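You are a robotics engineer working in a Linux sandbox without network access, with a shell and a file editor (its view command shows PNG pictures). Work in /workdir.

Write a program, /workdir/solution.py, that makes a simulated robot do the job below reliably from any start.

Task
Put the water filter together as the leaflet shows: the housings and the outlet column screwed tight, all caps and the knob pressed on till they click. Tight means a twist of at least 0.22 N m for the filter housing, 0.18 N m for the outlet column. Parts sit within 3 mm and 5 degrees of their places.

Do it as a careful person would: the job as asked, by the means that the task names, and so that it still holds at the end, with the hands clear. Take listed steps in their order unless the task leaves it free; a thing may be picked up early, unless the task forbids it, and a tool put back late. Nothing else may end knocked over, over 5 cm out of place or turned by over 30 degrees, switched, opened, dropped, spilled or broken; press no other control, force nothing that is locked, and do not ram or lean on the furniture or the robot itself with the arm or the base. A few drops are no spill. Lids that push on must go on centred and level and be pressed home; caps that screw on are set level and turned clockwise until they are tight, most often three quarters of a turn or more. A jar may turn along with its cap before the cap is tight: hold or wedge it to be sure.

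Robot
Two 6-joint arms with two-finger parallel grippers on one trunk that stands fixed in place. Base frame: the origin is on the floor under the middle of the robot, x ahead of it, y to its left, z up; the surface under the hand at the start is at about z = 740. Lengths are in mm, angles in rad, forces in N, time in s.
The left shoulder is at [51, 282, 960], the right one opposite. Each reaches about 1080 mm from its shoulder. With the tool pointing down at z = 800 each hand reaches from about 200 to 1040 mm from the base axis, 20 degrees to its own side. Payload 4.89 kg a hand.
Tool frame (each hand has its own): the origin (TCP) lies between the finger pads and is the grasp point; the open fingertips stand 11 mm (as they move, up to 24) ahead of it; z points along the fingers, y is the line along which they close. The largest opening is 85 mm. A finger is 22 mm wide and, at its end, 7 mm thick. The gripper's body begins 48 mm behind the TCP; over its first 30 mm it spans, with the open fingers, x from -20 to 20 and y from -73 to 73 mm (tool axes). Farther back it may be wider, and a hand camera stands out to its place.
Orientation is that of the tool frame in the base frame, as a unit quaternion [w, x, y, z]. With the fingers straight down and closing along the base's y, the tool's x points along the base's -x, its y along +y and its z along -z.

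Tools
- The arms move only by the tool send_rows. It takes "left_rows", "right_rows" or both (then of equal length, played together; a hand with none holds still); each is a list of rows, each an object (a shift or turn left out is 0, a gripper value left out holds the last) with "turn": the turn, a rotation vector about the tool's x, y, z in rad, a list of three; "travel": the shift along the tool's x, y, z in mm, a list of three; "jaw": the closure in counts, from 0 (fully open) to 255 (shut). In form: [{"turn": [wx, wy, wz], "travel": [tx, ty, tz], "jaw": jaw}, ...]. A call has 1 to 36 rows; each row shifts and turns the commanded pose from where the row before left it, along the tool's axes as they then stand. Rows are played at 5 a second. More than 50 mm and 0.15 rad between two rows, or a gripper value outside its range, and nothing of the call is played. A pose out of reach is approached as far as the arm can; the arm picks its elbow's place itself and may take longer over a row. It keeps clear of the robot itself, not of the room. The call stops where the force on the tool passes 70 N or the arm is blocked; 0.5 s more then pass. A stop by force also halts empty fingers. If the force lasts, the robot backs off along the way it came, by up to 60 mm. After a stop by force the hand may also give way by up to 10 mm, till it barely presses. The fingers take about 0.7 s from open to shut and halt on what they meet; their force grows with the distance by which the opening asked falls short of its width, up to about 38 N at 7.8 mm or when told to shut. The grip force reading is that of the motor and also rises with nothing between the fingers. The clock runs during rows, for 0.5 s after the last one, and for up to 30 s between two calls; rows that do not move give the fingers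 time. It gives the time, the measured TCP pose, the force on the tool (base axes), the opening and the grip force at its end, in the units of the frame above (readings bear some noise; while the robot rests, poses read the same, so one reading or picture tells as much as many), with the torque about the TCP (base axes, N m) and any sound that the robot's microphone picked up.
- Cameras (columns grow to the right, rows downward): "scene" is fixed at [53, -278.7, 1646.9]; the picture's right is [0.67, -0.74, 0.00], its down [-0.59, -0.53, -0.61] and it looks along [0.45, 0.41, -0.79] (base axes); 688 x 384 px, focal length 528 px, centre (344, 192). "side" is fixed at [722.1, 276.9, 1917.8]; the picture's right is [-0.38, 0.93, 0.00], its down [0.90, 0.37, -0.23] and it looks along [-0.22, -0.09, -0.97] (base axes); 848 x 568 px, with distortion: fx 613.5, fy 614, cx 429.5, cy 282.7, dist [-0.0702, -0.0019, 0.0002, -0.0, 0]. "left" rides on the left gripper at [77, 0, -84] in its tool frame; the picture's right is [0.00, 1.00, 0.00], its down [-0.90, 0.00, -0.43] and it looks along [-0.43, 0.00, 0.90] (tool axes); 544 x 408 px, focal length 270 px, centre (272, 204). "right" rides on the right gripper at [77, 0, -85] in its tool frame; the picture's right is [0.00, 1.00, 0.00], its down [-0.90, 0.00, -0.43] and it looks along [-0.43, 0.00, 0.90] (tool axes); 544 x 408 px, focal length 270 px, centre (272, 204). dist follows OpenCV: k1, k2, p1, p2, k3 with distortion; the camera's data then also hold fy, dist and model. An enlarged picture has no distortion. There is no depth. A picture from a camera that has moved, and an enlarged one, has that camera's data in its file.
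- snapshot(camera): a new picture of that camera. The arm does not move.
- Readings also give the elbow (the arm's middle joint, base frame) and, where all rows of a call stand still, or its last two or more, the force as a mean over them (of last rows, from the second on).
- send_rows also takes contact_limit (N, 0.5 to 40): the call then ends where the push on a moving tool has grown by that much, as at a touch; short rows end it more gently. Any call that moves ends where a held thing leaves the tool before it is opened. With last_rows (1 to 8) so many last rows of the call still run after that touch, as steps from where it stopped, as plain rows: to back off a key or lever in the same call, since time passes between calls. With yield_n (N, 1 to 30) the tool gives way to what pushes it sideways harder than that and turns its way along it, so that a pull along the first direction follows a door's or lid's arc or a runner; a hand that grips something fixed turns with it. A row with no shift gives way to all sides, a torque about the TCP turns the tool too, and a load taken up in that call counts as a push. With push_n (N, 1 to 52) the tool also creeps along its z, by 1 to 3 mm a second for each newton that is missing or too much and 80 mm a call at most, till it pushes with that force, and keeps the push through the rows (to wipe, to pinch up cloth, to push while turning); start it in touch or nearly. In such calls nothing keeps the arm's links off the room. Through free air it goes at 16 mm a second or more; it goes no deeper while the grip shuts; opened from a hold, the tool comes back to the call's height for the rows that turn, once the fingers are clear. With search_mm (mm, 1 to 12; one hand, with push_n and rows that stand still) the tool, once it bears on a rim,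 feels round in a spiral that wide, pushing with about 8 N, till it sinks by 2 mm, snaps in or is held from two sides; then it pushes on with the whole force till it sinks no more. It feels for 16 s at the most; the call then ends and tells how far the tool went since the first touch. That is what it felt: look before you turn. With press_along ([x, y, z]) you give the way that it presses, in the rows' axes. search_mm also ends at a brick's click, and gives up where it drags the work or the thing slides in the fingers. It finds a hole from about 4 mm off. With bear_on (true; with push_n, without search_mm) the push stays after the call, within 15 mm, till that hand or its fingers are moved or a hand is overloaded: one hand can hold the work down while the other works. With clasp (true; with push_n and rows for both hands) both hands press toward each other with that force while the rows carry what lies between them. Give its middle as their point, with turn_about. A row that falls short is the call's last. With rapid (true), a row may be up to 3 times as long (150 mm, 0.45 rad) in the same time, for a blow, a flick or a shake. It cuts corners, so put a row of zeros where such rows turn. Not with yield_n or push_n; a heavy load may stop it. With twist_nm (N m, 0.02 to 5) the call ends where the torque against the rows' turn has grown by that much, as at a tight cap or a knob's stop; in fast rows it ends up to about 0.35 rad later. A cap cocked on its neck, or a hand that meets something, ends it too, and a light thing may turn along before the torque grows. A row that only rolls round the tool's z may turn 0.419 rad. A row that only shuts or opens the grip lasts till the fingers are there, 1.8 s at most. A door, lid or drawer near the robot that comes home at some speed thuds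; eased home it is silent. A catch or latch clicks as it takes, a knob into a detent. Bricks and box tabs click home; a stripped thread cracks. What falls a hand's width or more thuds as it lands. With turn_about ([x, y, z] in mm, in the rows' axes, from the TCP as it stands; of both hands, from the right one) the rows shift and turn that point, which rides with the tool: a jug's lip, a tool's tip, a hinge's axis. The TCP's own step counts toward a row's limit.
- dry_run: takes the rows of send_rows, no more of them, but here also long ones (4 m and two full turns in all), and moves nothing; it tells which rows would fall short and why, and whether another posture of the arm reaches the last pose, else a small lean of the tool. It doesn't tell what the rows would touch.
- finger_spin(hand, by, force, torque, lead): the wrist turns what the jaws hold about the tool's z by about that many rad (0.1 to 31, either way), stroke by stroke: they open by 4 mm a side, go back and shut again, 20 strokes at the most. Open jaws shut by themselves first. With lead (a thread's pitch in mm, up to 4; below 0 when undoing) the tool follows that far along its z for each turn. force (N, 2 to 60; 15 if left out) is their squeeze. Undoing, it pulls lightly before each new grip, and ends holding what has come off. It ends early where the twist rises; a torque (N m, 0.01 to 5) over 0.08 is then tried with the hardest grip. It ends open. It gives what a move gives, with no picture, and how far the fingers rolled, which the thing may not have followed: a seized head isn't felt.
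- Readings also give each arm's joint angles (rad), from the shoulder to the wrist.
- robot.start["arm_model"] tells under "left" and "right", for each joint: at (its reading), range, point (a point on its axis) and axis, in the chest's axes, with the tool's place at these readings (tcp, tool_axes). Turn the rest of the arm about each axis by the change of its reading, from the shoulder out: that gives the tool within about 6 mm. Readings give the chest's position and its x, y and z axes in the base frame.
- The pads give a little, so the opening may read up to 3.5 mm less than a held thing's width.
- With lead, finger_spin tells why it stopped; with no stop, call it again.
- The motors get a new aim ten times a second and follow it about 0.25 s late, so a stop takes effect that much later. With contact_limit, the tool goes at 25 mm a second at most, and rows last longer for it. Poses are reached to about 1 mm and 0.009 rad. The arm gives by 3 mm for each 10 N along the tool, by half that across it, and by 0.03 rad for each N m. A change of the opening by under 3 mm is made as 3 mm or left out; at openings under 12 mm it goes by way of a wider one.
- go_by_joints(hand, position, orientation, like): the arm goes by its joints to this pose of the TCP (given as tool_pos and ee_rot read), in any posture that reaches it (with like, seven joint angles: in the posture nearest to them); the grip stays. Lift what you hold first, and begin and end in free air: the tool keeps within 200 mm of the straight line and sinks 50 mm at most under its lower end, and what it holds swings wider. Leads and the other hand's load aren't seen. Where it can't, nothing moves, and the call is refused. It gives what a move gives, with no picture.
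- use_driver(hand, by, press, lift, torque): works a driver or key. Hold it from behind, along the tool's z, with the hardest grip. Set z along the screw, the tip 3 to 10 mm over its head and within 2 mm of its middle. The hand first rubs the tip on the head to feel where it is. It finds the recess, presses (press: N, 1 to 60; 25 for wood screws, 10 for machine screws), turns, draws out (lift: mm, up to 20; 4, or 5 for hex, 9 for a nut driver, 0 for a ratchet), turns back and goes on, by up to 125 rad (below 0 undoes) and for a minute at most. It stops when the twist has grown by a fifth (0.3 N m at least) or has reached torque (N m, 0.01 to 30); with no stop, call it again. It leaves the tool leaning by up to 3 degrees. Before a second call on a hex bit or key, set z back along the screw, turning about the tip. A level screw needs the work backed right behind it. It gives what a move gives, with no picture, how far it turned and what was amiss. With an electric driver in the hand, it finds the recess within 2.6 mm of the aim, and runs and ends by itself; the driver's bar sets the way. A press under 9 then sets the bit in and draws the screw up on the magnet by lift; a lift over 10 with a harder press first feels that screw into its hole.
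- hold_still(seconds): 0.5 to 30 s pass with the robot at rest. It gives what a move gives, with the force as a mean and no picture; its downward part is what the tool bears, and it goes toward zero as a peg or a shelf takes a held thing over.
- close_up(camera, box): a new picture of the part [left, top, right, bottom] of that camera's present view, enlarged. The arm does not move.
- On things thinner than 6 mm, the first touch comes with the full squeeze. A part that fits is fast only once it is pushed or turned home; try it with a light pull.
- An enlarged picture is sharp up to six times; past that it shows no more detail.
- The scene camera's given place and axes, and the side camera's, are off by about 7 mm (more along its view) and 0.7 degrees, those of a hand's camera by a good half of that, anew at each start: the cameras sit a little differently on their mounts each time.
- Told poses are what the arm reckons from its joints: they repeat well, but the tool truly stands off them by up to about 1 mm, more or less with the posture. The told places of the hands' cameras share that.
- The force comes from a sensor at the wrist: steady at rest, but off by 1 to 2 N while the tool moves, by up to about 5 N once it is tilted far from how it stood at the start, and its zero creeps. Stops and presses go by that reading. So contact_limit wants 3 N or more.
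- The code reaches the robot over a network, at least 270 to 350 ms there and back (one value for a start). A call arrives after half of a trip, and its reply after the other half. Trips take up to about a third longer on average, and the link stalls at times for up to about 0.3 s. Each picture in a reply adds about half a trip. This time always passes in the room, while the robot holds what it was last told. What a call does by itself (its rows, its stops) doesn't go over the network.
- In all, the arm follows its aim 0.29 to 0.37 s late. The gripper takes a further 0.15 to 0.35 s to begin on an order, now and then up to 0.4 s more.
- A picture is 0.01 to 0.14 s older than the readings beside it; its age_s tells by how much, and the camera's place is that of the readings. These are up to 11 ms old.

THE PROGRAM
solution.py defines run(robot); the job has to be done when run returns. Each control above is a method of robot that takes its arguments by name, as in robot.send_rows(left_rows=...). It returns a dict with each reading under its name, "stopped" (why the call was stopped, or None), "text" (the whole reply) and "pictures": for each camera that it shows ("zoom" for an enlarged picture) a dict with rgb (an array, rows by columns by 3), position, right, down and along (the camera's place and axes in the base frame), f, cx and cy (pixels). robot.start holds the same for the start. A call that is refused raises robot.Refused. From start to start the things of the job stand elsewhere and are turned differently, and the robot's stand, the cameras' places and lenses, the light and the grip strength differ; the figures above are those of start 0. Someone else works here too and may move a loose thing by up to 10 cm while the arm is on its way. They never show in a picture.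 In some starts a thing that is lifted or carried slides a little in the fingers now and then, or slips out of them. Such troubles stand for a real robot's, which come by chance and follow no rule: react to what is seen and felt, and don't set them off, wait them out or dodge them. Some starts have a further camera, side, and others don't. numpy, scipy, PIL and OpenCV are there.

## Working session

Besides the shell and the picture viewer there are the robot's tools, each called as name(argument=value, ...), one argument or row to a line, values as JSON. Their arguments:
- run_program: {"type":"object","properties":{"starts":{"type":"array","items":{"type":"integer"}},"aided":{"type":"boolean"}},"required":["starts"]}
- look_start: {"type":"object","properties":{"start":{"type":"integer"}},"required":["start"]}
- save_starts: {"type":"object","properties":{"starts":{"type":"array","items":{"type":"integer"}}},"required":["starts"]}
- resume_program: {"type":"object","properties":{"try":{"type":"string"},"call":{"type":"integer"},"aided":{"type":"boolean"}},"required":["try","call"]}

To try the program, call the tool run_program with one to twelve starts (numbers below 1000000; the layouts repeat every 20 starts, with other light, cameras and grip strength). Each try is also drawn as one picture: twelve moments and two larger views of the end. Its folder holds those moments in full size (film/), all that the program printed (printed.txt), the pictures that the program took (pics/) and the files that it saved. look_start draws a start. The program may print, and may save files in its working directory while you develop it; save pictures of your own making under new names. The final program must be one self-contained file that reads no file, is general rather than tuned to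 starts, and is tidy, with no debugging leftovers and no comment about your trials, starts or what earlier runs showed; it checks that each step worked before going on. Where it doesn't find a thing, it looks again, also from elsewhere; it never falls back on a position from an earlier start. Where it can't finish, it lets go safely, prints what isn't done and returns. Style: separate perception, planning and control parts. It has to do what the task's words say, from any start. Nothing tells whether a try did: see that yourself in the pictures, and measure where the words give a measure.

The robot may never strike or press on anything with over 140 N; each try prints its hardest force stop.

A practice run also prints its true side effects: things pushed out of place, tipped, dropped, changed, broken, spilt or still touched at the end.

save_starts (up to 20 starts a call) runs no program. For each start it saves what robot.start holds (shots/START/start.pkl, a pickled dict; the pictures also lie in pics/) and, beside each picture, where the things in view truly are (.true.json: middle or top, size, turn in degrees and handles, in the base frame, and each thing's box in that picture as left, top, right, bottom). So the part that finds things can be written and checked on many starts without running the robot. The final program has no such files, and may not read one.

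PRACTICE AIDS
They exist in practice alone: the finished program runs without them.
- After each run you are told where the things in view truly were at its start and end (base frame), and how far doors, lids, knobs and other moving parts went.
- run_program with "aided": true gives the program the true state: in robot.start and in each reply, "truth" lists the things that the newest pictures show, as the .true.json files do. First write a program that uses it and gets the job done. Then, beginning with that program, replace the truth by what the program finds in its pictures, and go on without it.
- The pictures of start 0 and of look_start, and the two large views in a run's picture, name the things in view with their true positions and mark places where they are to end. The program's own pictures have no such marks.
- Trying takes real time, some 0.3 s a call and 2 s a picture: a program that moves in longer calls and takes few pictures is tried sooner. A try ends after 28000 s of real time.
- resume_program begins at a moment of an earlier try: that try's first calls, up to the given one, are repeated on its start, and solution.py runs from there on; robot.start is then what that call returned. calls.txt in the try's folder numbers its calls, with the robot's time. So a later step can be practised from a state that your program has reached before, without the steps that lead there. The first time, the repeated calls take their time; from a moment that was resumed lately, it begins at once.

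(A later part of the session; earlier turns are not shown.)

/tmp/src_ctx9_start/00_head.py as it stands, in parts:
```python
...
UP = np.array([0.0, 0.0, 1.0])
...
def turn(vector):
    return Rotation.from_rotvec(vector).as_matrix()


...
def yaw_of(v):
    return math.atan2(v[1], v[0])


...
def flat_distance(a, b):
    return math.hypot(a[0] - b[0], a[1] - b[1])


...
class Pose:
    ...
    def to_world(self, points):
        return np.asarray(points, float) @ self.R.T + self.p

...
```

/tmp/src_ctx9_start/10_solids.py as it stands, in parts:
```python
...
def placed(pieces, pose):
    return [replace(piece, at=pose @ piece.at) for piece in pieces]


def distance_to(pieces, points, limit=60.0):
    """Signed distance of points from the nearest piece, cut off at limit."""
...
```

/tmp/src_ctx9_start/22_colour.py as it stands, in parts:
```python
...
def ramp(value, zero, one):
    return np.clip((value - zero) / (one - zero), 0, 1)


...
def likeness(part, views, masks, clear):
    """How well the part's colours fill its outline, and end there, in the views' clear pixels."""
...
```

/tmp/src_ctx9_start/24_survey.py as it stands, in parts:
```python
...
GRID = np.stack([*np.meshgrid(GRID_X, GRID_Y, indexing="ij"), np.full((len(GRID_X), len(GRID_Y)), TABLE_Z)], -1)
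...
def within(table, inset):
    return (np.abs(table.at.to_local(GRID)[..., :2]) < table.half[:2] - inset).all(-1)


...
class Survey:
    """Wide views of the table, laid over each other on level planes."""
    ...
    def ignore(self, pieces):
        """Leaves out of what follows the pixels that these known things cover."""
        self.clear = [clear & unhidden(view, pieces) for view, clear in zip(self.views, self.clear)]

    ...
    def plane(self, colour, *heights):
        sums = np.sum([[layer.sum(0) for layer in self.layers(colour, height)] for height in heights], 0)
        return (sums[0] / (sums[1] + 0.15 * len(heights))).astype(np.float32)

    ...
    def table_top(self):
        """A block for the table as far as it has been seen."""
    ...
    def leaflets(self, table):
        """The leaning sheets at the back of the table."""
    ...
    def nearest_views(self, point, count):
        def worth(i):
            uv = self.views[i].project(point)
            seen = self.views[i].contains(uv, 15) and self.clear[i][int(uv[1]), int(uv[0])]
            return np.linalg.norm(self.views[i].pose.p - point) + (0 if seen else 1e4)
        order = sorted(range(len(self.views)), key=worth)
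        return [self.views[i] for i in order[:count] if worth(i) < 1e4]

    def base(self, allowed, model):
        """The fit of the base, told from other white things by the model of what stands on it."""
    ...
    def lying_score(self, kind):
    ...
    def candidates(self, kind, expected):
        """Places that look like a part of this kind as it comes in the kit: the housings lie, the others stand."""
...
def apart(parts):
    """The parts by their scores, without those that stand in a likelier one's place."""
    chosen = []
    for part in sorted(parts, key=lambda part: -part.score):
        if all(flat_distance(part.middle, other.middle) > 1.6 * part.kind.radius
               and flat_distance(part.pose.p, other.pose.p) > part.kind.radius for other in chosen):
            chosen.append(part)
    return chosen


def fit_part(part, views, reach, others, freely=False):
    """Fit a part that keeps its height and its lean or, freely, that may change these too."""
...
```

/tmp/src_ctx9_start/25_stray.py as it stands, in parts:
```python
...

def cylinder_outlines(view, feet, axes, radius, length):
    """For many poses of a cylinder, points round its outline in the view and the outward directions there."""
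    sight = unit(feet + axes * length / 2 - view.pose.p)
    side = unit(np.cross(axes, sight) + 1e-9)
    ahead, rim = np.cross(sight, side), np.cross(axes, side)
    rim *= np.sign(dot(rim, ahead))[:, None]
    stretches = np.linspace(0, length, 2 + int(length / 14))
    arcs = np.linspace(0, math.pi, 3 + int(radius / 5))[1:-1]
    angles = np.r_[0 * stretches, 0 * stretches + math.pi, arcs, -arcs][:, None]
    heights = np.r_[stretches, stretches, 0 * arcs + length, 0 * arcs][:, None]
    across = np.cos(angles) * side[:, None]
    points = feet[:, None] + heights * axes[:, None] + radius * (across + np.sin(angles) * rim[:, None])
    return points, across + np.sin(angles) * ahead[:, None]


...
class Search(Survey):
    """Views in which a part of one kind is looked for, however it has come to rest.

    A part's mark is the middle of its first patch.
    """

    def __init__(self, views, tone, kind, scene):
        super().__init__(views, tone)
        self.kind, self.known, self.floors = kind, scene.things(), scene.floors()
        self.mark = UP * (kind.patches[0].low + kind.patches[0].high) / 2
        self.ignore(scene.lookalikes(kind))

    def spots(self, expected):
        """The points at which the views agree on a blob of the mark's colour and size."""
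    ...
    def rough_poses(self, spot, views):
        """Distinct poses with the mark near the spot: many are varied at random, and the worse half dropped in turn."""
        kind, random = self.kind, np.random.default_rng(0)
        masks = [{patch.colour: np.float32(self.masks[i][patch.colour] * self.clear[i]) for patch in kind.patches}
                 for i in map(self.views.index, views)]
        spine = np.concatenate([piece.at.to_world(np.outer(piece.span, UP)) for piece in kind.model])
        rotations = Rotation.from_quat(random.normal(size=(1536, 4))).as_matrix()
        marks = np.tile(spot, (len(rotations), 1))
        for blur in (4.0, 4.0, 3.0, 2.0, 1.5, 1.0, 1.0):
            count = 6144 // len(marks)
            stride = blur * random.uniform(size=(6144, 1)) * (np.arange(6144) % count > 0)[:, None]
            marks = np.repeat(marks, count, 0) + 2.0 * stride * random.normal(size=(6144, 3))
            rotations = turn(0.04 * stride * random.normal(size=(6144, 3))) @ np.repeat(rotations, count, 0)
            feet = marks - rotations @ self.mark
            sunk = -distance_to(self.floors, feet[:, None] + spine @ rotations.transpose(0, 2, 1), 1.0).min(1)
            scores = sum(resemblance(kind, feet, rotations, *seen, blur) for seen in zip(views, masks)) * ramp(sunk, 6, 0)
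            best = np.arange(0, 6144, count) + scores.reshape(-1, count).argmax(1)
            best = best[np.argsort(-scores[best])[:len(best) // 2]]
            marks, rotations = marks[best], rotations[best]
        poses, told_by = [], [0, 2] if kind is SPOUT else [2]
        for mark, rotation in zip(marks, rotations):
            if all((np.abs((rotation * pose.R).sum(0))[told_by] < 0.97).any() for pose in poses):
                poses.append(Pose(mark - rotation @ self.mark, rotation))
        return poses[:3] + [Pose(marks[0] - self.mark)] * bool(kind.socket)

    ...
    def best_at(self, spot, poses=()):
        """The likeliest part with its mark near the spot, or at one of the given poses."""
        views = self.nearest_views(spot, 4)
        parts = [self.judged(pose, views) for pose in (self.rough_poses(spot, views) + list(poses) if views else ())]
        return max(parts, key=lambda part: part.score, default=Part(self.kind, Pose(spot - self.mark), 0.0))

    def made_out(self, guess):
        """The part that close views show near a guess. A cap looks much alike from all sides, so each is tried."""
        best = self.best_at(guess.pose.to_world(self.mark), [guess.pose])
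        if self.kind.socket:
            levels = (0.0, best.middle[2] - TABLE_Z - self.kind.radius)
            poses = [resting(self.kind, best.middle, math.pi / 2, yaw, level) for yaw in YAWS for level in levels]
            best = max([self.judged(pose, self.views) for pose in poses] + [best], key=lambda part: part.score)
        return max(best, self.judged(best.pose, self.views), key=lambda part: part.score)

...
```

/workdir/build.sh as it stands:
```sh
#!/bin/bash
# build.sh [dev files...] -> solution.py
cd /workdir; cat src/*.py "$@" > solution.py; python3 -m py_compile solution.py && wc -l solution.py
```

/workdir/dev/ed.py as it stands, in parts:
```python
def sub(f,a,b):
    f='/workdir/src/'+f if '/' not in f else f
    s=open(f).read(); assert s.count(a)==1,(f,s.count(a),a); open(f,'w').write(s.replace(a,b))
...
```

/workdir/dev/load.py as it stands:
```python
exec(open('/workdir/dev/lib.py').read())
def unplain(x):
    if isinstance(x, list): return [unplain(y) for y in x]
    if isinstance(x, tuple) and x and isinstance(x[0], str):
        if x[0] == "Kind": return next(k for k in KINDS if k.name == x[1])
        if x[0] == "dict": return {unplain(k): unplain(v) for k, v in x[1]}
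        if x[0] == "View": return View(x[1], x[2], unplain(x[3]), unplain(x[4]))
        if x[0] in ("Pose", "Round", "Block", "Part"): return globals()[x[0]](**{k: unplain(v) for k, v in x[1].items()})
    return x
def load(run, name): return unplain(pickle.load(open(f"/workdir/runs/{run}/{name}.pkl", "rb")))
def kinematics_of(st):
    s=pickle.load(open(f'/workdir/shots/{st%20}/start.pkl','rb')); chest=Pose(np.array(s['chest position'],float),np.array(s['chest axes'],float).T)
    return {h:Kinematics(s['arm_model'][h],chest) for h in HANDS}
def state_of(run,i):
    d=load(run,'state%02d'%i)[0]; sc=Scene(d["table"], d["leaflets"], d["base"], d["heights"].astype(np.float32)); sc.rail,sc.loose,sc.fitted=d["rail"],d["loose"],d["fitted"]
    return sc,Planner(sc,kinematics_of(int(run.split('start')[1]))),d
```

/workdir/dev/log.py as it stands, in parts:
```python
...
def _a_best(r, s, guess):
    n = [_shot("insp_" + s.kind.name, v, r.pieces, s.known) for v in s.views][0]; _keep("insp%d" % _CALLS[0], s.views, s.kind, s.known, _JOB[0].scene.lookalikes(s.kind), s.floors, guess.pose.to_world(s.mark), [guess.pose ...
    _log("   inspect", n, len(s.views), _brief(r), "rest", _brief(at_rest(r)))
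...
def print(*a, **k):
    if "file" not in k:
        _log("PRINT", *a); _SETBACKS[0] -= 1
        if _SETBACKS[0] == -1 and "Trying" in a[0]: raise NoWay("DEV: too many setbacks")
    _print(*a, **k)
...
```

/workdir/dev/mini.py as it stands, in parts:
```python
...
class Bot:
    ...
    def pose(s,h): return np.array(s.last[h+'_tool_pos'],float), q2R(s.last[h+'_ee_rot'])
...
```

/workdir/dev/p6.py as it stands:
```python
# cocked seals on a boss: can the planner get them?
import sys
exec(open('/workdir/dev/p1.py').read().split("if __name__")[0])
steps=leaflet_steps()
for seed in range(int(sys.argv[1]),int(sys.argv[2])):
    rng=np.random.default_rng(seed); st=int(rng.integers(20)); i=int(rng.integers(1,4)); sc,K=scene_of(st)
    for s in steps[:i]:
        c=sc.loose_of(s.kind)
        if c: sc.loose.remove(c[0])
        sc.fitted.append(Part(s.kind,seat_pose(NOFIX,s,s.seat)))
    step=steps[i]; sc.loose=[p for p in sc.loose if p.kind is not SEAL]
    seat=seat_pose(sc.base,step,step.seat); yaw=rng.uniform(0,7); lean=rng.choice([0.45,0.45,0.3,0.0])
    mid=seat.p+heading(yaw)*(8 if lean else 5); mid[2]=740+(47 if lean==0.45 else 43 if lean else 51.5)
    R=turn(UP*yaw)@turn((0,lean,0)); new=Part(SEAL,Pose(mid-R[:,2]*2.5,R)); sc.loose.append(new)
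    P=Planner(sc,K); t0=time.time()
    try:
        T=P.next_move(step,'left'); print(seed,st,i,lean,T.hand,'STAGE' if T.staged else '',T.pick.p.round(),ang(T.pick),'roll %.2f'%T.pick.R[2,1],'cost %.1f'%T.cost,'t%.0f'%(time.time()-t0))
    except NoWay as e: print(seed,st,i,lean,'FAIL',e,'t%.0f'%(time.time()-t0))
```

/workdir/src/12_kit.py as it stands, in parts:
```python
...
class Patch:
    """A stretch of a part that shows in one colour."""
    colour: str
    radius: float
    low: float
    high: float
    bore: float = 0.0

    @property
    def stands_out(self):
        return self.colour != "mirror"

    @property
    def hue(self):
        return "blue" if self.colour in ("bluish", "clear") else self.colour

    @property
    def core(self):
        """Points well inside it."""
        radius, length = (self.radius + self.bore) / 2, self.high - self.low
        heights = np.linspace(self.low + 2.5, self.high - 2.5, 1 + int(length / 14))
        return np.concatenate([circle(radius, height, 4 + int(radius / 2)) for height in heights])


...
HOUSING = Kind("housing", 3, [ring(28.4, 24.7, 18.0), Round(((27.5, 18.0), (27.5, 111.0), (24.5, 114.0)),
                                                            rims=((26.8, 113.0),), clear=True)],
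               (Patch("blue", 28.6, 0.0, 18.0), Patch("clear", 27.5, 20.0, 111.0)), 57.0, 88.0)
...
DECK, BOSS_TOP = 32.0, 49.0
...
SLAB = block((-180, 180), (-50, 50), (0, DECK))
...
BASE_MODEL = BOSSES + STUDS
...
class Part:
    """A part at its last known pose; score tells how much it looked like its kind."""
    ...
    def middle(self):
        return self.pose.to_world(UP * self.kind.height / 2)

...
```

```bash
cd /workdir && ls runs | grep -E "start(5|25)$"; python3 truth.py 5 | grep -i -E "housing|base|manifold" | head; cat > dev/s5.py <<'EOF'
exec(open('/workdir/dev/load.py').read())
run=sys.argv[1]
views=load(run,'overview')[0]; table,leaflets,base,heights,loose,corr,tone=load(run,'scene')
for v in views: v.pose=v.told@Pose(*corr[v.hand])
S=Survey(views,tone); table=S.table_top(); S.ignore(placed([SLAB],base)); leaflets=S.leaflets(table)
known=placed([SLAB] + BASE_MODEL, base) + leaflets
expected = within(table, 0) * ramp(np.linalg.norm(GRID - base.p, axis=2), 850, 600)
S.ignore(known)
kind=HOUSING
score,yaws=S.lying_score(kind)
for part in S.candidates(kind, expected * (distance_to(known, GRID + UP * (DECK + 5), 5.0) > 3)):
    vs=S.nearest_views(part.middle,3); fit=fit_part(part,vs,6.0,known); looks=likeness(Part(kind,fit.pose),S.views,S.masks,S.clear)
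    print(part.middle.round(),'%.0f'%math.degrees(yaw_of(part.pose.axis)),'->',Part(kind,fit.pose).middle.round(),'%.0f'%math.degrees(yaw_of(fit.pose.axis)),'sup %.2f looks %.2f'%(fit.support,looks))
sl=(slice(100,260),slice(330,520))
ims=[S.plane('blue',28)[sl],S.plane('clear',28)[sl],score[sl]]
cv2.imwrite('/workdir/pics/a.png',cv2.resize(np.clip(np.hstack([i[::-1,::-1] for i in ims])*255,0,255).astype(np.uint8),None,fx=2.4,fy=2.4))
vs=S.nearest_views(np.array([570,450,770.]),2)
cv2.imwrite('/workdir/pics/b.png',np.hstack([v.rgb[...,::-1] for v in vs]))
EOF
python3 dev/s5.py 027_start5; sed -n '/def likeness/,$p' src/22_colour.py
```

```text
006_start5
024_start5
027_start5
   filter base [517.0, 57.0, 764.0] [360.0, 100.0, 49.0] -95.0 0 [740.0, 789.0] 
   filter housing [459.0, 323.0, 769.0] [58.0, 58.0, 114.0] 10.0 90 [739.0, 798.0] 
   filter housing [520.0, 472.0, 769.0] [58.0, 58.0, 114.0] 110.0 90 [739.0, 798.0] 
   housing seal [376.0, 205.0, 758.0] [57.0, 57.0, 5.0] -89.0 0 [756.0, 761.0] 
   housing seal [377.0, 117.0, 758.0] [57.0, 57.0, 5.0] -89.0 0 [756.0, 761.0] 
   housing seal [378.0, 29.0, 758.0] [57.0, 57.0, 5.0] -89.0 0 [756.0, 761.0] 
[455. 322. 768.] 10 -> [458. 323. 769.] 10 sup 0.65 looks 0.78
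[446. 321. 768.] 10 -> [443. 320. 769.] 10 sup 0.37 looks 0.52
[464. 324. 768.] 10 -> [458. 323. 769.] 10 sup 0.65 looks 0.78
[618. 438. 768.] 0 -> [616. 438. 769.] 1 sup 0.60 looks 0.69
[608. 438. 768.] 0 -> [616. 438. 769.] 1 sup 0.60 looks 0.69
[626. 438. 768.] 0 -> [616. 438. 769.] 1 sup 0.60 looks 0.69
[520. 472. 768.] 110 -> [521. 473. 769.] 109 sup 0.63 looks 0.67
[523. 464. 768.] 110 -> [521. 473. 769.] 109 sup 0.62 looks 0.67
[517. 481. 768.] 110 -> [521. 473. 769.] 109 sup 0.63 looks 0.67
[575. 435. 768.] 0 -> [570. 438. 769.] 0 sup 0.23 looks 0.35
[566. 435. 768.] 0 -> [570. 438. 769.] 0 sup 0.22 looks 0.34
[584. 435. 768.] 0 -> [591. 438. 769.] 0 sup 0.22 looks 0.37
[510. 372. 768.] -110 -> [516. 367. 768.] -118 sup 0.16 looks 0.00
[513. 381. 768.] -110 -> [531. 371. 768.] -93 sup 0.25 looks 0.00
[507. 364. 768.] -110 -> [516. 367. 768.] -118 sup 0.16 looks 0.00
def likeness(part, views, masks, clear):
    """How well the part's colours fill its outline, and end there, in the views' clear pixels."""
    sums = np.zeros((len(part.kind.patches), 4))
    for view, colours, usable in zip(views, masks, clear):
        pixel = view.pixel_size(part.middle)
        whole = silhouette(view, part.pieces)
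        beyond = usable & ~widened(whole, 1.0 + 1.5 / pixel)
        for row, patch in zip(sums, part.kind.patches):
            piece = Round(((patch.radius, patch.low), (patch.radius, patch.high)), patch.bore, at=part.pose)
            area = whole if len(sums) == 1 else silhouette(view, [piece])
            inside, around = (area > 0) & usable, widened(area, 7.0 / pixel) & beyond
            colour = np.float32(colours[patch.colour])
            row += np.array([colour[inside].sum(), inside.sum(), colour[around].sum(), around.sum()]) * pixel ** 2
    stands_out = np.array([patch.stands_out for patch in part.kind.patches])
    return float(jointly(sums[:, 0] / (sums[:, 1] + 10) - stands_out * sums[:, 2] / (sums[:, 3] + 10)))
```

View /workdir/pics/b.png

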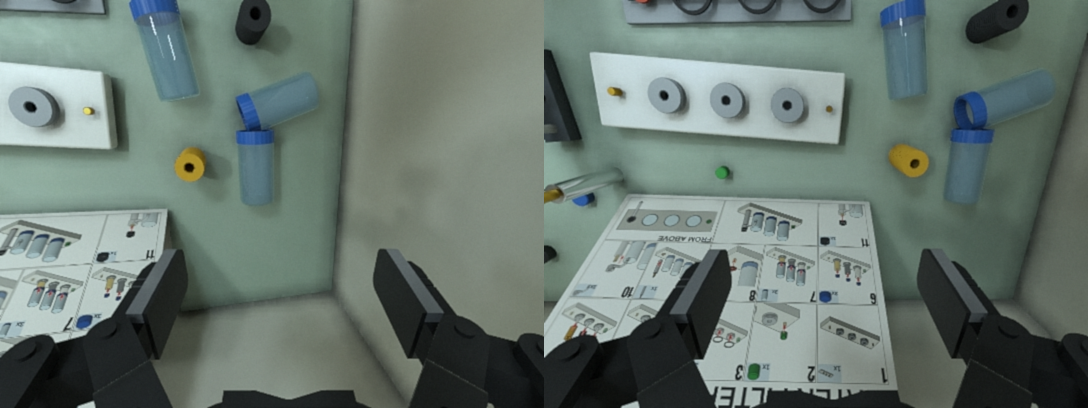

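```bash
cd /workdir && grep -h "TRUE filter housing" runs/027_start5/log.txt | head; grep -h "find housing" runs/027_start5/log.txt runs/024_start5/log.txt
```

```text
c48 t74    find housing [458, 323, 769]/90:0.63 [616, 438, 769]/90:0.54 [521, 473, 769]/90:0.53 [570, 438, 769]/89:0.17
c48 t76    find housing [([458.0, 323.0, 769.0], 1.6, 0.64), ([520.0, 473.0, 769.0], 1.6, 0.56), ([616.0, 438.0, 769.0], 1.6, 0.55), ([567.0, 438.0, 769.0], 1.6, 0.18)]
```

```bash
cd /workdir && cat > /tmp/e4.py <<'EOF'
exec(open('/workdir/dev/ed.py').read())
sub('12_kit.py','''    @property
    def is_ring(self):''','''    @property
    def mark(self):
        """The middle of its first patch."""
        return UP * (self.patches[0].low + self.patches[0].high) / 2

    @property
    def is_ring(self):''')
sub('12_kit.py','''    @property
    def upended(self):''','''    @property
    def mark(self):
        return self.pose.to_world(self.kind.mark)

    @property
    def upended(self):''')
sub('24_survey.py','flat_distance(part.pose.p, other.pose.p) > part.kind.radius for','flat_distance(part.mark, other.mark) > 0.7 * part.kind.radius for')
sub('25_stray.py','''    """Views in which a part of one kind is looked for, however it has come to rest.

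    A part's mark is the middle of its first patch.
    """
''','''    """Views in which a part of one kind is looked for, however it has come to rest."""
''')
sub('25_stray.py','''        self.mark = UP * (kind.patches[0].low + kind.patches[0].high) / 2
''','')
s=open('/workdir/src/25_stray.py').read()
s=s.replace('guess.pose.to_world(self.mark)','guess.mark').replace('Pose(spot - self.mark)','Pose(spot - self.kind.mark)').replace('self.mark','kind.mark')
s=s.replace('''            count = 6144 // len(marks)
            stride = blur * random.uniform(size=(6144, 1)) * (np.arange(6144) % count > 0)[:, None]
            marks = np.repeat(marks, count, 0) + 2.0 * stride * random.normal(size=(6144, 3))
            rotations = turn(0.04 * stride * random.normal(size=(6144, 3))) @ np.repeat(rotations, count, 0)''','''            count = TRIAL_POSES // len(marks)
            stride = blur * random.uniform(size=(TRIAL_POSES, 1)) * (np.arange(TRIAL_POSES) % count > 0)[:, None]
            marks = np.repeat(marks, count, 0) + 2.0 * stride * random.normal(size=(TRIAL_POSES, 3))
            rotations = turn(0.04 * stride * random.normal(size=(TRIAL_POSES, 3))) @ np.repeat(rotations, count, 0)''').replace('np.arange(0, 6144, count)','np.arange(0, TRIAL_POSES, count)').replace('size=(1536, 4)','size=(TRIAL_POSES // 4, 4)').replace('TRIAL_POSES','POSE_COUNT')
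s=s.replace('''def cylinder_outlines(''','''POSE_COUNT = 6144


def cylinder_outlines(''',1)
open('/workdir/src/25_stray.py','w').write(s)
sub('/workdir/dev/log.py','guess.pose.to_world(s.mark)','guess.mark')
EOF
python3 /tmp/e4.py; grep -n "mark" src/25_stray.py | cut -c1-170; grep -n "\.mark" dev/*.py | cut -c1-120; (python3 dev/sv.py /tmp/sv3.pkl 024 026 & python3 dev/sv.py /tmp/sv4.pkl 025 027; wait); python3 dev/sv_report.py /tmp/sv3.pkl /tmp/sv4.pkl
```

```text
51:        """The points at which the views agree on a blob of the mark's colour and size."""
61:        """Distinct poses with the mark near the spot: many are varied at random, and the worse half dropped in turn."""
67:        marks = np.tile(spot, (len(rotations), 1))
69:            count = POSE_COUNT // len(marks)
71:            marks = np.repeat(marks, count, 0) + 2.0 * stride * random.normal(size=(POSE_COUNT, 3))
73:            feet = marks - rotations @ kind.mark
78:            marks, rotations = marks[best], rotations[best]
80:        for mark, rotation in zip(marks, rotations):
82:                poses.append(Pose(mark - rotation @ kind.mark, rotation))
83:        return poses[:3] + [Pose(marks[0] - kind.mark)] * bool(kind.socket)
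94:        """The likeliest part with its mark near the spot, or at one of the given poses."""
97:        return max(parts, key=lambda part: part.score, default=Part(self.kind, Pose(spot - self.kind.mark), 0.0))
101:        best = self.best_at(guess.mark, [guess.pose])
dev/log.py:78:    n = [_shot("insp_" + s.kind.name, v, r.pieces, s.known) for v in s.views][0]; _keep("insp%d" % _CALLS[
024_start4 spout 0.45/0.34 
024_start7 carbon c 0.00/0.00 
024_start8 spout 0.41/0.30 
026_start11 spout 0.44/0.29 
026_start12 riser pi 0.08/0.00  | spout 0.37/0.23 
026_start4 spout 0.45/0.33 
025_start11 spout 0.46/0.31 
025_start12 riser pi 0.04/0.00  | spout 0.37/0.24 
025_start13 spout 0.38/0.30 
025_start14 spout 0.45/0.36 
025_start15 spout 0.48/0.33 
025_start17 spout 0.49/0.37 
025_start7 carbon c 0.48/0.08 [[194, 272, 777]] | spout 0.47/0.38 
027_start4 knob 0.19/0.12  | spout 0.44/0.35 
027_start5 riser pi 0.14/0.00 
027_start8 spout 0.42/0.33 
39 runs
```

```bash
cd /workdir && (timeout 570 python3 dev/p1.py 0 1 2 3 4 5 6 7 8 9 > /tmp/a.txt 2>&1 &  timeout 570 python3 dev/p1.py 10 11 12 13 14 15 16 17 18 19 > /tmp/b.txt 2>&1; wait); cat /tmp/a.txt /tmp/b.txt | cut -c1-170
```

```text
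start 0
   lllllllllllllLlLlLlllrr
   t=19
start 1
   lllllllllllllLlLlLLlllll
   t=25
start 2
   outlet column right STAGE [ 752. -169.  856.]   15/ -0 46.5 -> [715. -95. 857.]   15/  0 cost 0.4 z 905 t 1.8 0.0 
   rrrrlllllllllLlLLlLllRlll
   t=21
start 3
   lllllllllllllLLlLLlLllrrr
   t=16
start 4
   llllllllllrrrLlLLlLlllll
   t=25
start 5
   llllllllllrrrLlLlLLllllr
   t=24
start 6
   lllllllllllllLlLLlLlllll
   t=15
start 7
   seal left  [310. 393. 780.]  -30/ 11 20.4 -> [469. 190. 797.]  -15/ 11 cost 4.3 z 844 t 0.9 0.0 
   lllllllllllllLlLLlLLlllrr
   t=28
start 8
   lllllllllllllLlLlLlllrr
   t=20
start 9
   lllllllllllllLlLlLlllll
   t=22
start 10
   llllllllllllrLlLlLLlllll
   t=21
start 11
   outlet column left STAGE [ 651. -163.  857.]  -60/  0 46.5 -> [540. 185. 857.]  -15/  0 cost 0.0 z 980 t 9.2 0.4 
   housing left STAGE [261. 531. 774.]   42/ 20 77.0 -> [296. 365. 774.]   90/ 19 cost 2.5 z 822 t 11.1 3.7 
   LrrrllllllllrrLlLLlLLlllll
   t=56
start 12
   spout right STAGE [ 442. -181.  765.]   36/ 46 52.0 -> [ 412. -124.  765.]   29/ 46 cost 3.2 z 813 t 4.2 0.3 
   lllllllllllllLlLlLlllRll
   t=22
start 13
   lllllllllllllLlLLlLlllll
   t=17
start 14
   llllllllllllrLlLlLLlllll
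   t=24
start 15
   lllllllllllllLlLlLLlllll
   t=17
start 16
   lllllllllllllLlLlLlllll
   t=15
start 17
   lllllllllllllLLlLLlLlllll
   t=19
start 18
   resin cartridge left STAGE [648. 593. 799.]   60/-37 60.0 -> [605. 359. 798.]   15/-37 cost 2.0 z 847 t 4.6 1.9 
   spout right STAGE [ 642. -196.  766.]  -30/  0 52.0 -> [ 580. -238.  766.]  -29/  0 cost 2.0 z 814 t 2.0 0.1 
   lllllllllLllllLLlLLlLLllrRrr
   t=36
start 19
   lllllllllllllLlLlLlllll
   t=23
```

```bash
cd /workdir && ./build.sh dev/log.py && python3 -c "import ast;ast.parse(open('solution.py').read())" && rm -rf /tmp/src_028 && cp -r src /tmp/src_028
```

```text
2624 solution.py
```

run_program(
  starts=[20,21,22,23,24,25,26,27,28,29],
)

```text
start 20: the program ran to its end; ended at 1498 s after 567 calls; force stops 0; side effects: none; picture: runs/028_start20/film.png
truly, at the start (base frame, mm): filter base middle [601.0, 201.0, 764.0], turned -93.0 degrees; housing seal middle [423.0, 315.0, 758.0], turned -91.0 degrees; riser pipe middle [580.0, -19.0, 798.0], turned -97.0 degrees; sediment cartridge middle [500.0, 402.0, 776.0], turned -151.0 degrees; housing seal middle [422.0, 227.0, 758.0], turned -91.0 degrees; riser pipe middle [625.0, -25.0, 798.0], turned -97.0 degrees; carbon cartridge middle [377.0, 402.0, 776.0], turned -26.0 degrees; housing seal middle [421.0, 139.0, 758.0], turned -91.0 degrees; riser pipe middle [669.0, -30.0, 798.0], turned -97.0 degrees; resin cartridge middle [655.0, 647.0, 776.0], turned 54.0 degrees; outlet washer middle [421.0, 72.0, 758.0], turned -91.0 degrees; filter spout middle [836.0, -128.0, 760.0], turned 60.0 degrees; retainer cap middle [695.0, 91.0, 748.0], turned -136.0 degrees; filter housing middle [408.0, 516.0, 769.0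], turned -53.0 degrees; retainer cap middle [484.0, -5.0, 748.0], turned 131.0 degrees; filter housing middle [563.0, 621.0, 769.0], turned -74.0 degrees
truly, at the end (base frame, mm): filter base middle [600.0, 202.0, 764.0], turned -92.0 degrees; housing seal middle [600.0, 217.0, 774.0], turned -92.0 degrees; riser pipe middle [605.0, 302.0, 824.0], turned -96.0 degrees; sediment cartridge middle [605.0, 302.0, 825.0], turned -165.0 degrees; housing seal middle [604.0, 302.0, 774.0], turned -92.0 degrees; riser pipe middle [601.0, 216.0, 824.0], turned -67.0 degrees; carbon cartridge middle [601.0, 216.0, 825.0], turned -44.0 degrees; housing seal middle [597.0, 130.0, 774.0], turned -94.0 degrees; riser pipe middle [597.0, 130.0, 824.0], turned -84.0 degrees; resin cartridge middle [598.0, 129.0, 825.0], turned 114.0 degrees; outlet washer middle [594.0, 57.0, 774.0], turned 26.0 degrees; filter spout middle [556.0, 59.0, 912.0], turned -93.0 degrees; retainer cap middle [597.0, 130.0, 870.0], turned 15.0 degrees; filter housing middle [601.0, 216.0, 834.0], turned -154.0 degrees; retainer cap middle [605.0, 302.0, 870.0], turned 160.0 degrees; filter housing middle [597.0, 130.0, 834.0], turned 160.0 degrees
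Trying again: the fingers missed the retainer cap.
Trying again: the housing has slipped out.
Trying again: the outlet column has slipped out.
The filter is put together.
calls 567 clock 1497.6 real 3451

start 21: the program ran to its end; ended at 1607 s after 604 calls; force stops 0; side effects: none; picture: runs/028_start21/film.png
truly, at the start (base frame, mm): filter base middle [582.0, 200.0, 764.0], turned -86.0 degrees; housing seal middle [440.0, 261.0, 758.0], turned -103.0 degrees; riser pipe middle [526.0, -22.0, 798.0], turned -100.0 degrees; sediment cartridge middle [325.0, 415.0, 776.0], turned -108.0 degrees; housing seal middle [420.0, 175.0, 758.0], turned -103.0 degrees; riser pipe middle [571.0, -29.0, 798.0], turned -100.0 degrees; carbon cartridge middle [662.0, 630.0, 776.0], turned 62.0 degrees; housing seal middle [400.0, 90.0, 758.0], turned -103.0 degrees; riser pipe middle [615.0, -37.0, 798.0], turned -100.0 degrees; resin cartridge middle [471.0, 656.0, 776.0], turned -80.0 degrees; outlet washer middle [384.0, 24.0, 758.0], turned -103.0 degrees; filter spout middle [526.0, -95.0, 760.0], turned -86.0 degrees; retainer cap middle [648.0, -226.0, 748.0], turned 49.0 degrees; filter housing middle [539.0, 482.0, 769.0], turned 102.0 degrees; retainer cap middle [764.0, -119.0, 748.0], turned 106.0 degrees; filter housing middle [422.0, 430.0, 769.0], turned 12.0 degrees
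truly, at the end (base frame, mm): filter base middle [581.0, 200.0, 764.0], turned -87.0 degrees; housing seal middle [585.0, 128.0, 774.0], turned 171.0 degrees; riser pipe middle [580.0, 214.0, 824.0], turned -85.0 degrees; sediment cartridge middle [574.0, 301.0, 825.0], turned -137.0 degrees; housing seal middle [575.0, 301.0, 774.0], turned -87.0 degrees; riser pipe middle [575.0, 300.0, 824.0], turned -68.0 degrees; carbon cartridge middle [579.0, 214.0, 825.0], turned 108.0 degrees; housing seal middle [580.0, 214.0, 774.0], turned -73.0 degrees; riser pipe middle [585.0, 128.0, 824.0], turned -85.0 degrees; resin cartridge middle [585.0, 128.0, 825.0], turned -141.0 degrees; outlet washer middle [589.0, 56.0, 774.0], turned 29.0 degrees; filter spout middle [551.0, 54.0, 912.0], turned -87.0 degrees; retainer cap middle [580.0, 214.0, 870.0], turned 50.0 degrees; filter housing middle [575.0, 300.0, 834.0], turned -154.0 degrees; retainer cap middle [575.0, 300.0, 870.0], turned 136.0 degrees; filter housing middle [580.0, 214.0, 834.0], turned -145.0 degrees
Trying again: the inlet cap is not where it was.
Trying again: the housing has slipped out.
Trying again: the housing has slipped out.
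Trying again: the housing has slipped out.
Trying again: the outlet column has slipped out.
The filter is put together.
calls 604 clock 1606.9 real 3599

start 22: the program ran to its end; ended at 1411 s after 523 calls; force stops 0; side effects: none; picture: runs/028_start22/film.png
truly, at the start (base frame, mm): filter base middle [613.0, 153.0, 764.0], turned 81.0 degrees; housing seal middle [471.0, 264.0, 758.0], turned -91.0 degrees; riser pipe middle [542.0, -101.0, 798.0], turned -79.0 degrees; sediment cartridge middle [390.0, 210.0, 776.0], turned 65.0 degrees; housing seal middle [470.0, 176.0, 758.0], turned -91.0 degrees; riser pipe middle [586.0, -92.0, 798.0], turned -79.0 degrees; carbon cartridge middle [381.0, 299.0, 776.0], turned -51.0 degrees; housing seal middle [468.0, 88.0, 758.0], turned -91.0 degrees; riser pipe middle [630.0, -84.0, 798.0], turned -79.0 degrees; resin cartridge middle [708.0, 441.0, 776.0], turned 7.0 degrees; outlet washer middle [467.0, 21.0, 758.0], turned -91.0 degrees; filter spout middle [646.0, -202.0, 760.0], turned -99.0 degrees; retainer cap middle [461.0, -49.0, 748.0], turned -71.0 degrees; filter housing middle [452.0, 423.0, 769.0], turned -54.0 degrees; retainer cap middle [394.0, -167.0, 748.0], turned 125.0 degrees; filter housing middle [408.0, 561.0, 769.0], turned -9.0 degrees
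truly, at the end (base frame, mm): filter base middle [612.0, 153.0, 764.0], turned 81.0 degrees; housing seal middle [597.0, 55.0, 774.0], turned -106.0 degrees; riser pipe middle [624.0, 224.0, 824.0], turned -49.0 degrees; sediment cartridge middle [596.0, 54.0, 825.0], turned 66.0 degrees; housing seal middle [610.0, 139.0, 774.0], turned -77.0 degrees; riser pipe middle [610.0, 139.0, 824.0], turned -59.0 degrees; carbon cartridge middle [610.0, 139.0, 825.0], turned -64.0 degrees; housing seal middle [624.0, 225.0, 774.0], turned -99.0 degrees; riser pipe middle [597.0, 54.0, 824.0], turned -64.0 degrees; resin cartridge middle [624.0, 225.0, 825.0], turned -7.0 degrees; outlet washer middle [635.0, 297.0, 774.0], turned -94.0 degrees; filter spout middle [673.0, 291.0, 912.0], turned 82.0 degrees; retainer cap middle [624.0, 224.0, 870.0], turned -11.0 degrees; filter housing middle [597.0, 54.0, 834.0], turned 170.0 degrees; retainer cap middle [610.0, 139.0, 870.0], turned 157.0 degrees; filter housing middle [623.0, 224.0, 834.0], turned -179.0 degrees
The filter is put together.
calls 523 clock 1411.3 real 3208

start 23: the program ran to its end; ended at 1557 s after 569 calls; force stops 0; side effects: none; picture: runs/028_start23/film.png
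truly, at the start (base frame, mm): filter base middle [600.0, 159.0, 764.0], turned -83.0 degrees; housing seal middle [421.0, 337.0, 758.0], turned -80.0 degrees; riser pipe middle [527.0, -69.0, 798.0], turned -103.0 degrees; sediment cartridge middle [335.0, 109.0, 776.0], turned 39.0 degrees; housing seal middle [437.0, 251.0, 758.0], turned -80.0 degrees; riser pipe middle [571.0, -79.0, 798.0], turned -103.0 degrees; carbon cartridge middle [569.0, 451.0, 776.0], turned 149.0 degrees; housing seal middle [452.0, 164.0, 758.0], turned -80.0 degrees; riser pipe middle [614.0, -89.0, 798.0], turned -103.0 degrees; resin cartridge middle [439.0, 592.0, 776.0], turned -26.0 degrees; outlet washer middle [464.0, 98.0, 758.0], turned -80.0 degrees; filter spout middle [401.0, -21.0, 760.0], turned 58.0 degrees; retainer cap middle [488.0, -163.0, 748.0], turned -48.0 degrees; filter housing middle [450.0, 476.0, 769.0], turned -174.0 degrees; retainer cap middle [429.0, -121.0, 748.0], turned -107.0 degrees; filter housing middle [632.0, 601.0, 769.0], turned -34.0 degrees
truly, at the end (base frame, mm): filter base middle [599.0, 157.0, 764.0], turned -83.0 degrees; housing seal middle [609.0, 86.0, 774.0], turned -111.0 degrees; riser pipe middle [608.0, 85.0, 824.0], turned -91.0 degrees; sediment cartridge middle [586.0, 257.0, 825.0], turned 69.0 degrees; housing seal middle [598.0, 171.0, 774.0], turned -95.0 degrees; riser pipe middle [598.0, 171.0, 824.0], turned -87.0 degrees; carbon cartridge middle [598.0, 171.0, 825.0], turned 125.0 degrees; housing seal middle [586.0, 256.0, 774.0], turned -63.0 degrees; riser pipe middle [587.0, 256.0, 824.0], turned -72.0 degrees; resin cartridge middle [608.0, 86.0, 825.0], turned 105.0 degrees; outlet washer middle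 [617.0, 13.0, 774.0], turned 39.0 degrees; filter spout middle [580.0, 8.0, 912.0], turned -82.0 degrees; retainer cap middle [598.0, 171.0, 870.0], turned -16.0 degrees; filter housing middle [598.0, 171.0, 834.0], turned 164.0 degrees; retainer cap middle [587.0, 256.0, 870.0], turned -63.0 degrees; filter housing middle [609.0, 85.0, 834.0], turned 155.0 degrees
Trying again: the carbon cartridge has slipped out.
Trying again: the resin cartridge has slipped out.
The filter is put together.
calls 569 clock 1557.1 real 3586

start 24: the program ran to its end; ended at 1457 s after 563 calls; force stops 0; side effects: none; picture: runs/028_start24/film.png
truly, at the start (base frame, mm): filter base middle [493.0, 196.0, 764.0], turned -89.0 degrees; housing seal middle [300.0, 339.0, 758.0], turned -89.0 degrees; riser pipe middle [437.0, -31.0, 798.0], turned -90.0 degrees; sediment cartridge middle [219.0, 355.0, 776.0], turned 19.0 degrees; housing seal middle [302.0, 251.0, 758.0], turned -89.0 degrees; riser pipe middle [482.0, -30.0, 798.0], turned -90.0 degrees; carbon cartridge middle [281.0, 561.0, 776.0], turned -177.0 degrees; housing seal middle [304.0, 163.0, 758.0], turned -89.0 degrees; riser pipe middle [527.0, -30.0, 798.0], turned -90.0 degrees; resin cartridge middle [210.0, 281.0, 776.0], turned -179.0 degrees; outlet washer middle [306.0, 96.0, 758.0], turned -89.0 degrees; filter spout middle [377.0, -89.0, 760.0], turned -94.0 degrees; retainer cap middle [470.0, -179.0, 748.0], turned 14.0 degrees; filter housing middle [455.0, 644.0, 769.0], turned -104.0 degrees; retainer cap middle [388.0, -175.0, 748.0], turned -105.0 degrees; filter housing middle [330.0, 488.0, 769.0], turned 175.0 degrees
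truly, at the end (base frame, mm): filter base middle [492.0, 196.0, 764.0], turned -89.0 degrees; riser pipe middle [493.0, 124.0, 824.0], turned -75.0 degrees; sediment cartridge middle [491.0, 296.0, 825.0], turned 34.0 degrees; housing seal middle [493.0, 210.0, 774.0], turned 6.0 degrees; riser pipe middle [492.0, 210.0, 824.0], turned -75.0 degrees; carbon cartridge middle [492.0, 210.0, 825.0], turned 107.0 degrees; riser pipe middle [492.0, 296.0, 824.0], turned -56.0 degrees; resin cartridge middle [493.0, 124.0, 825.0], turned -163.0 degrees; outlet washer middle [494.0, 51.0, 774.0], turned 27.0 degrees; filter spout middle [455.0, 47.0, 912.0], turned -84.0 degrees; retainer cap middle [493.0, 124.0, 870.0], turned 150.0 degrees; filter housing middle [493.0, 124.0, 834.0], turned -21.0 degrees; retainer cap middle [492.0, 210.0, 870.0], turned 30.0 degrees; filter housing middle [492.0, 210.0, 834.0], turned 163.0 degrees; retainer cap middle [492.0, 296.0, 870.0], turned 44.0 degrees; filter housing middle [491.0, 296.0, 834.0], turned -175.0 degrees
Trying again: the housing has slipped out.
Trying again: the spout does not go on.
The filter is put together.
calls 563 clock 1456.6 real 3579

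start 25: the program ran to its end; ended at 1405 s after 541 calls; force stops 0; side effects: none; picture: runs/028_start25/film.png
truly, at the start (base frame, mm): filter base middle [517.0, 57.0, 764.0], turned -95.0 degrees; housing seal middle [376.0, 205.0, 758.0], turned -89.0 degrees; riser pipe middle [467.0, -214.0, 798.0], turned -86.0 degrees; sediment cartridge middle [296.0, 225.0, 776.0], turned 124.0 degrees; housing seal middle [377.0, 117.0, 758.0], turned -89.0 degrees; riser pipe middle [512.0, -211.0, 798.0], turned -86.0 degrees; carbon cartridge middle [420.0, 435.0, 776.0], turned -33.0 degrees; housing seal middle [378.0, 29.0, 758.0], turned -89.0 degrees; riser pipe middle [557.0, -207.0, 798.0], turned -86.0 degrees; resin cartridge middle [605.0, 338.0, 776.0], turned 21.0 degrees; outlet washer middle [379.0, -38.0, 758.0], turned -89.0 degrees; filter spout middle [342.0, -180.0, 760.0], turned -169.0 degrees; retainer cap middle [345.0, -295.0, 748.0], turned -64.0 degrees; filter housing middle [459.0, 322.0, 769.0], turned 10.0 degrees; retainer cap middle [467.0, -336.0, 748.0], turned -167.0 degrees; filter housing middle [520.0, 472.0, 769.0], turned 109.0 degrees
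truly, at the end (base frame, mm): filter base middle [516.0, 56.0, 764.0], turned -94.0 degrees; housing seal middle [518.0, 71.0, 774.0], turned -92.0 degrees; riser pipe middle [517.0, 71.0, 824.0], turned -76.0 degrees; sediment cartridge middle [524.0, 156.0, 825.0], turned 125.0 degrees; housing seal middle [523.0, 156.0, 774.0], turned -73.0 degrees; riser pipe middle [524.0, 156.0, 824.0], turned -54.0 degrees; carbon cartridge middle [516.0, 71.0, 825.0], turned -94.0 degrees; housing seal middle [510.0, -15.0, 774.0], turned -90.0 degrees; riser pipe middle [511.0, -15.0, 824.0], turned -71.0 degrees; resin cartridge middle [510.0, -15.0, 825.0], turned -9.0 degrees; outlet washer middle [505.0, -88.0, 774.0], turned -170.0 degrees; filter spout middle [466.0, -85.0, 912.0], turned -95.0 degrees; retainer cap middle [517.0, 71.0, 870.0], turned -35.0 degrees; filter housing middle [524.0, 156.0, 834.0], turned 165.0 degrees; retainer cap middle [511.0, -15.0, 870.0], turned -62.0 degrees; filter housing middle [511.0, -15.0, 834.0], turned -49.0 degrees
Trying again: the housing is not where it was.
The filter is put together.
calls 541 clock 1405.1 real 3483

start 26: the program ran to its end; ended at 1390 s after 520 calls; force stops 0; side effects: none; picture: runs/028_start26/film.png
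truly, at the start (base frame, mm): filter base middle [516.0, 246.0, 764.0], turned -90.0 degrees; housing seal middle [412.0, 369.0, 758.0], turned -89.0 degrees; riser pipe middle [463.0, -40.0, 798.0], turned -60.0 degrees; sediment cartridge middle [485.0, 624.0, 776.0], turned 175.0 degrees; housing seal middle [413.0, 281.0, 758.0], turned -89.0 degrees; riser pipe middle [502.0, -18.0, 798.0], turned -60.0 degrees; carbon cartridge middle [381.0, 483.0, 776.0], turned 165.0 degrees; housing seal middle [414.0, 193.0, 758.0], turned -89.0 degrees; riser pipe middle [542.0, 5.0, 798.0], turned -60.0 degrees; resin cartridge middle [455.0, 485.0, 776.0], turned -94.0 degrees; outlet washer middle [415.0, 126.0, 758.0], turned -89.0 degrees; filter spout middle [362.0, -148.0, 760.0], turned 172.0 degrees; retainer cap middle [341.0, 73.0, 748.0], turned 28.0 degrees; filter housing middle [377.0, 622.0, 769.0], turned -69.0 degrees; retainer cap middle [453.0, -148.0, 748.0], turned -80.0 degrees; filter housing middle [322.0, 382.0, 769.0], turned 85.0 degrees
truly, at the end (base frame, mm): filter base middle [516.0, 246.0, 764.0], turned -90.0 degrees; housing seal middle [516.0, 175.0, 774.0], turned -115.0 degrees; riser pipe middle [517.0, 174.0, 824.0], turned -45.0 degrees; sediment cartridge middle [515.0, 346.0, 825.0], turned 146.0 degrees; housing seal middle [516.0, 261.0, 774.0], turned -90.0 degrees; riser pipe middle [516.0, 260.0, 824.0], turned -46.0 degrees; carbon cartridge middle [516.0, 261.0, 825.0], turned 134.0 degrees; housing seal middle [515.0, 346.0, 774.0], turned -72.0 degrees; riser pipe middle [515.0, 346.0, 824.0], turned -29.0 degrees; resin cartridge middle [516.0, 175.0, 825.0], turned -139.0 degrees; outlet washer middle [517.0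, 102.0, 774.0], turned 28.0 degrees; filter spout middle [478.0, 100.0, 912.0], turned -88.0 degrees; retainer cap middle [517.0, 174.0, 870.0], turned 28.0 degrees; filter housing middle [516.0, 174.0, 834.0], turned -146.0 degrees; retainer cap middle [515.0, 346.0, 870.0], turned -20.0 degrees; filter housing middle [515.0, 346.0, 834.0], turned -128.0 degrees
The filter is put together.
calls 520 clock 1389.7 real 3185

start 27: the program ran to its end; ended at 1619 s after 607 calls; force stops 0; side effects: none; picture: runs/028_start27/film.png
truly, at the start (base frame, mm): filter base middle [450.0, 237.0, 764.0], turned -82.0 degrees; housing seal middle [294.0, 373.0, 758.0], turned -84.0 degrees; riser pipe middle [444.0, -2.0, 798.0], turned -82.0 degrees; sediment cartridge middle [636.0, 508.0, 776.0], turned 21.0 degrees; housing seal middle [303.0, 285.0, 758.0], turned -84.0 degrees; riser pipe middle [489.0, 4.0, 798.0], turned -82.0 degrees; carbon cartridge middle [194.0, 273.0, 776.0], turned -28.0 degrees; housing seal middle [312.0, 198.0, 758.0], turned -84.0 degrees; riser pipe middle [534.0, 10.0, 798.0], turned -82.0 degrees; resin cartridge middle [329.0, 486.0, 776.0], turned -10.0 degrees; outlet washer middle [319.0, 131.0, 758.0], turned -84.0 degrees; filter spout middle [450.0, -169.0, 760.0], turned 75.0 degrees; retainer cap middle [286.0, 59.0, 748.0], turned -103.0 degrees; filter housing middle [484.0, 495.0, 769.0], turned -148.0 degrees; retainer cap middle [334.0, -130.0, 748.0], turned 114.0 degrees; filter housing middle [291.0, 570.0, 769.0], turned 165.0 degrees
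truly, at the end (base frame, mm): filter base middle [449.0, 237.0, 764.0], turned -82.0 degrees; housing seal middle [459.0, 166.0, 774.0], turned -70.0 degrees; riser pipe middle [447.0, 251.0, 824.0], turned -57.0 degrees; sediment cartridge middle [436.0, 337.0, 825.0], turned 22.0 degrees; housing seal middle [447.0, 250.0, 774.0], turned 8.0 degrees; riser pipe middle [436.0, 336.0, 824.0], turned -38.0 degrees; carbon cartridge middle [448.0, 251.0, 825.0], turned -14.0 degrees; housing seal middle [436.0, 336.0, 774.0], turned -55.0 degrees; riser pipe middle [459.0, 166.0, 824.0], turned -58.0 degrees; resin cartridge middle [458.0, 166.0, 825.0], turned -69.0 degrees; outlet washer middle [469.0, 94.0, 774.0], turned 33.0 degrees; filter spout middle [430.0, 88.0, 912.0], turned -82.0 degrees; retainer cap middle [447.0, 251.0, 870.0], turned -30.0 degrees; filter housing middle [436.0, 336.0, 834.0], turned -6.0 degrees; retainer cap middle [436.0, 336.0, 870.0], turned 174.0 degrees; filter housing middle [447.0, 251.0, 834.0], turned -156.0 degrees
Trying again: the fingers missed the retainer cap.
Trying again: the housing is not where it was.
The filter is put together.
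calls 607 clock 1619.1 real 3707

start 28: the program ran to its end; ended at 1446 s after 558 calls; force stops 0; side effects: none; picture: runs/028_start28/film.png
truly, at the start (base frame, mm): filter base middle [553.0, 139.0, 764.0], turned -92.0 degrees; housing seal middle [319.0, 240.0, 758.0], turned -87.0 degrees; riser pipe middle [413.0, -158.0, 798.0], turned -63.0 degrees; sediment cartridge middle [589.0, 459.0, 776.0], turned -162.0 degrees; housing seal middle [323.0, 152.0, 758.0], turned -87.0 degrees; riser pipe middle [453.0, -137.0, 798.0], turned -63.0 degrees; carbon cartridge middle [712.0, 434.0, 776.0], turned 101.0 degrees; housing seal middle [328.0, 64.0, 758.0], turned -87.0 degrees; riser pipe middle [493.0, -116.0, 798.0], turned -63.0 degrees; resin cartridge middle [425.0, 180.0, 776.0], turned -1.0 degrees; outlet washer middle [331.0, -3.0, 758.0], turned -87.0 degrees; filter spout middle [698.0, -187.0, 760.0], turned -60.0 degrees; retainer cap middle [332.0, -218.0, 748.0], turned 9.0 degrees; filter housing middle [347.0, 516.0, 769.0], turned -45.0 degrees; retainer cap middle [272.0, -200.0, 748.0], turned -35.0 degrees; filter housing middle [490.0, 399.0, 769.0], turned -108.0 degrees
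truly, at the end (base frame, mm): filter base middle [552.0, 140.0, 764.0], turned -92.0 degrees; housing seal middle [552.0, 154.0, 774.0], turned -51.0 degrees; riser pipe middle [550.0, 68.0, 824.0], turned -48.0 degrees; sediment cartridge middle [555.0, 240.0, 825.0], turned -176.0 degrees; housing seal middle [555.0, 240.0, 774.0], turned -74.0 degrees; riser pipe middle [552.0, 154.0, 824.0], turned -64.0 degrees; carbon cartridge middle [552.0, 154.0, 825.0], turned 8.0 degrees; housing seal middle [550.0, 68.0, 774.0], turned -72.0 degrees; riser pipe middle [555.0, 240.0, 824.0], turned -1.0 degrees; resin cartridge middle [550.0, 68.0, 825.0], turned -16.0 degrees; outlet washer middle [548.0, -5.0, 774.0], turned 29.0 degrees; filter spout middle [509.0, -5.0, 912.0], turned -91.0 degrees; retainer cap middle [555.0, 240.0, 870.0], turned 71.0 degrees; filter housing middle [550.0, 68.0, 834.0], turned -161.0 degrees; retainer cap middle [552.0, 154.0, 870.0], turned 24.0 degrees; filter housing middle [555.0, 240.0, 834.0], turned -5.0 degrees
Trying again: the spout does not go on.
The filter is put together.
calls 558 clock 1445.7 real 3427

start 29: the program ran to its end; ended at 1417 s after 534 calls; force stops 0; side effects: none; picture: runs/028_start29/film.png
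truly, at the start (base frame, mm): filter base middle [598.0, 265.0, 764.0], turned -89.0 degrees; housing seal middle [489.0, 432.0, 758.0], turned -91.0 degrees; riser pipe middle [589.0, 35.0, 798.0], turned -89.0 degrees; sediment cartridge middle [483.0, 571.0, 776.0], turned 169.0 degrees; housing seal middle [488.0, 344.0, 758.0], turned -91.0 degrees; riser pipe middle [634.0, 36.0, 798.0], turned -89.0 degrees; carbon cartridge middle [570.0, 500.0, 776.0], turned -136.0 degrees; housing seal middle [487.0, 256.0, 758.0], turned -91.0 degrees; riser pipe middle [679.0, 36.0, 798.0], turned -89.0 degrees; resin cartridge middle [644.0, 536.0, 776.0], turned 135.0 degrees; outlet washer middle [486.0, 190.0, 758.0], turned -91.0 degrees; filter spout middle [703.0, -127.0, 760.0], turned 106.0 degrees; retainer cap middle [496.0, -156.0, 748.0], turned 144.0 degrees; filter housing middle [383.0, 712.0, 769.0], turned -3.0 degrees; retainer cap middle [372.0, 320.0, 748.0], turned -87.0 degrees; filter housing middle [380.0, 470.0, 769.0], turned 120.0 degrees
truly, at the end (base frame, mm): filter base middle [598.0, 265.0, 764.0], turned -89.0 degrees; housing seal middle [598.0, 279.0, 774.0], turned -123.0 degrees; riser pipe middle [596.0, 365.0, 824.0], turned -43.0 degrees; sediment cartridge middle [596.0, 365.0, 825.0], turned 153.0 degrees; housing seal middle [600.0, 193.0, 774.0], turned 179.0 degrees; riser pipe middle [600.0, 193.0, 824.0], turned -75.0 degrees; carbon cartridge middle [598.0, 278.0, 825.0], turned -166.0 degrees; housing seal middle [596.0, 366.0, 774.0], turned -91.0 degrees; riser pipe middle [598.0, 279.0, 824.0], turned -74.0 degrees; resin cartridge middle [599.0, 193.0, 825.0], turned 90.0 degrees; outlet washer middle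 [602.0, 120.0, 774.0], turned 24.0 degrees; filter spout middle [563.0, 119.0, 912.0], turned -88.0 degrees; retainer cap middle [600.0, 193.0, 870.0], turned -141.0 degrees; filter housing middle [600.0, 193.0, 834.0], turned 171.0 degrees; retainer cap middle [598.0, 279.0, 870.0], turned -87.0 degrees; filter housing middle [596.0, 365.0, 834.0], turned -147.0 degrees
Trying again: the spout has slipped out.
The filter is put together.
calls 534 clock 1417.2 real 3236
```

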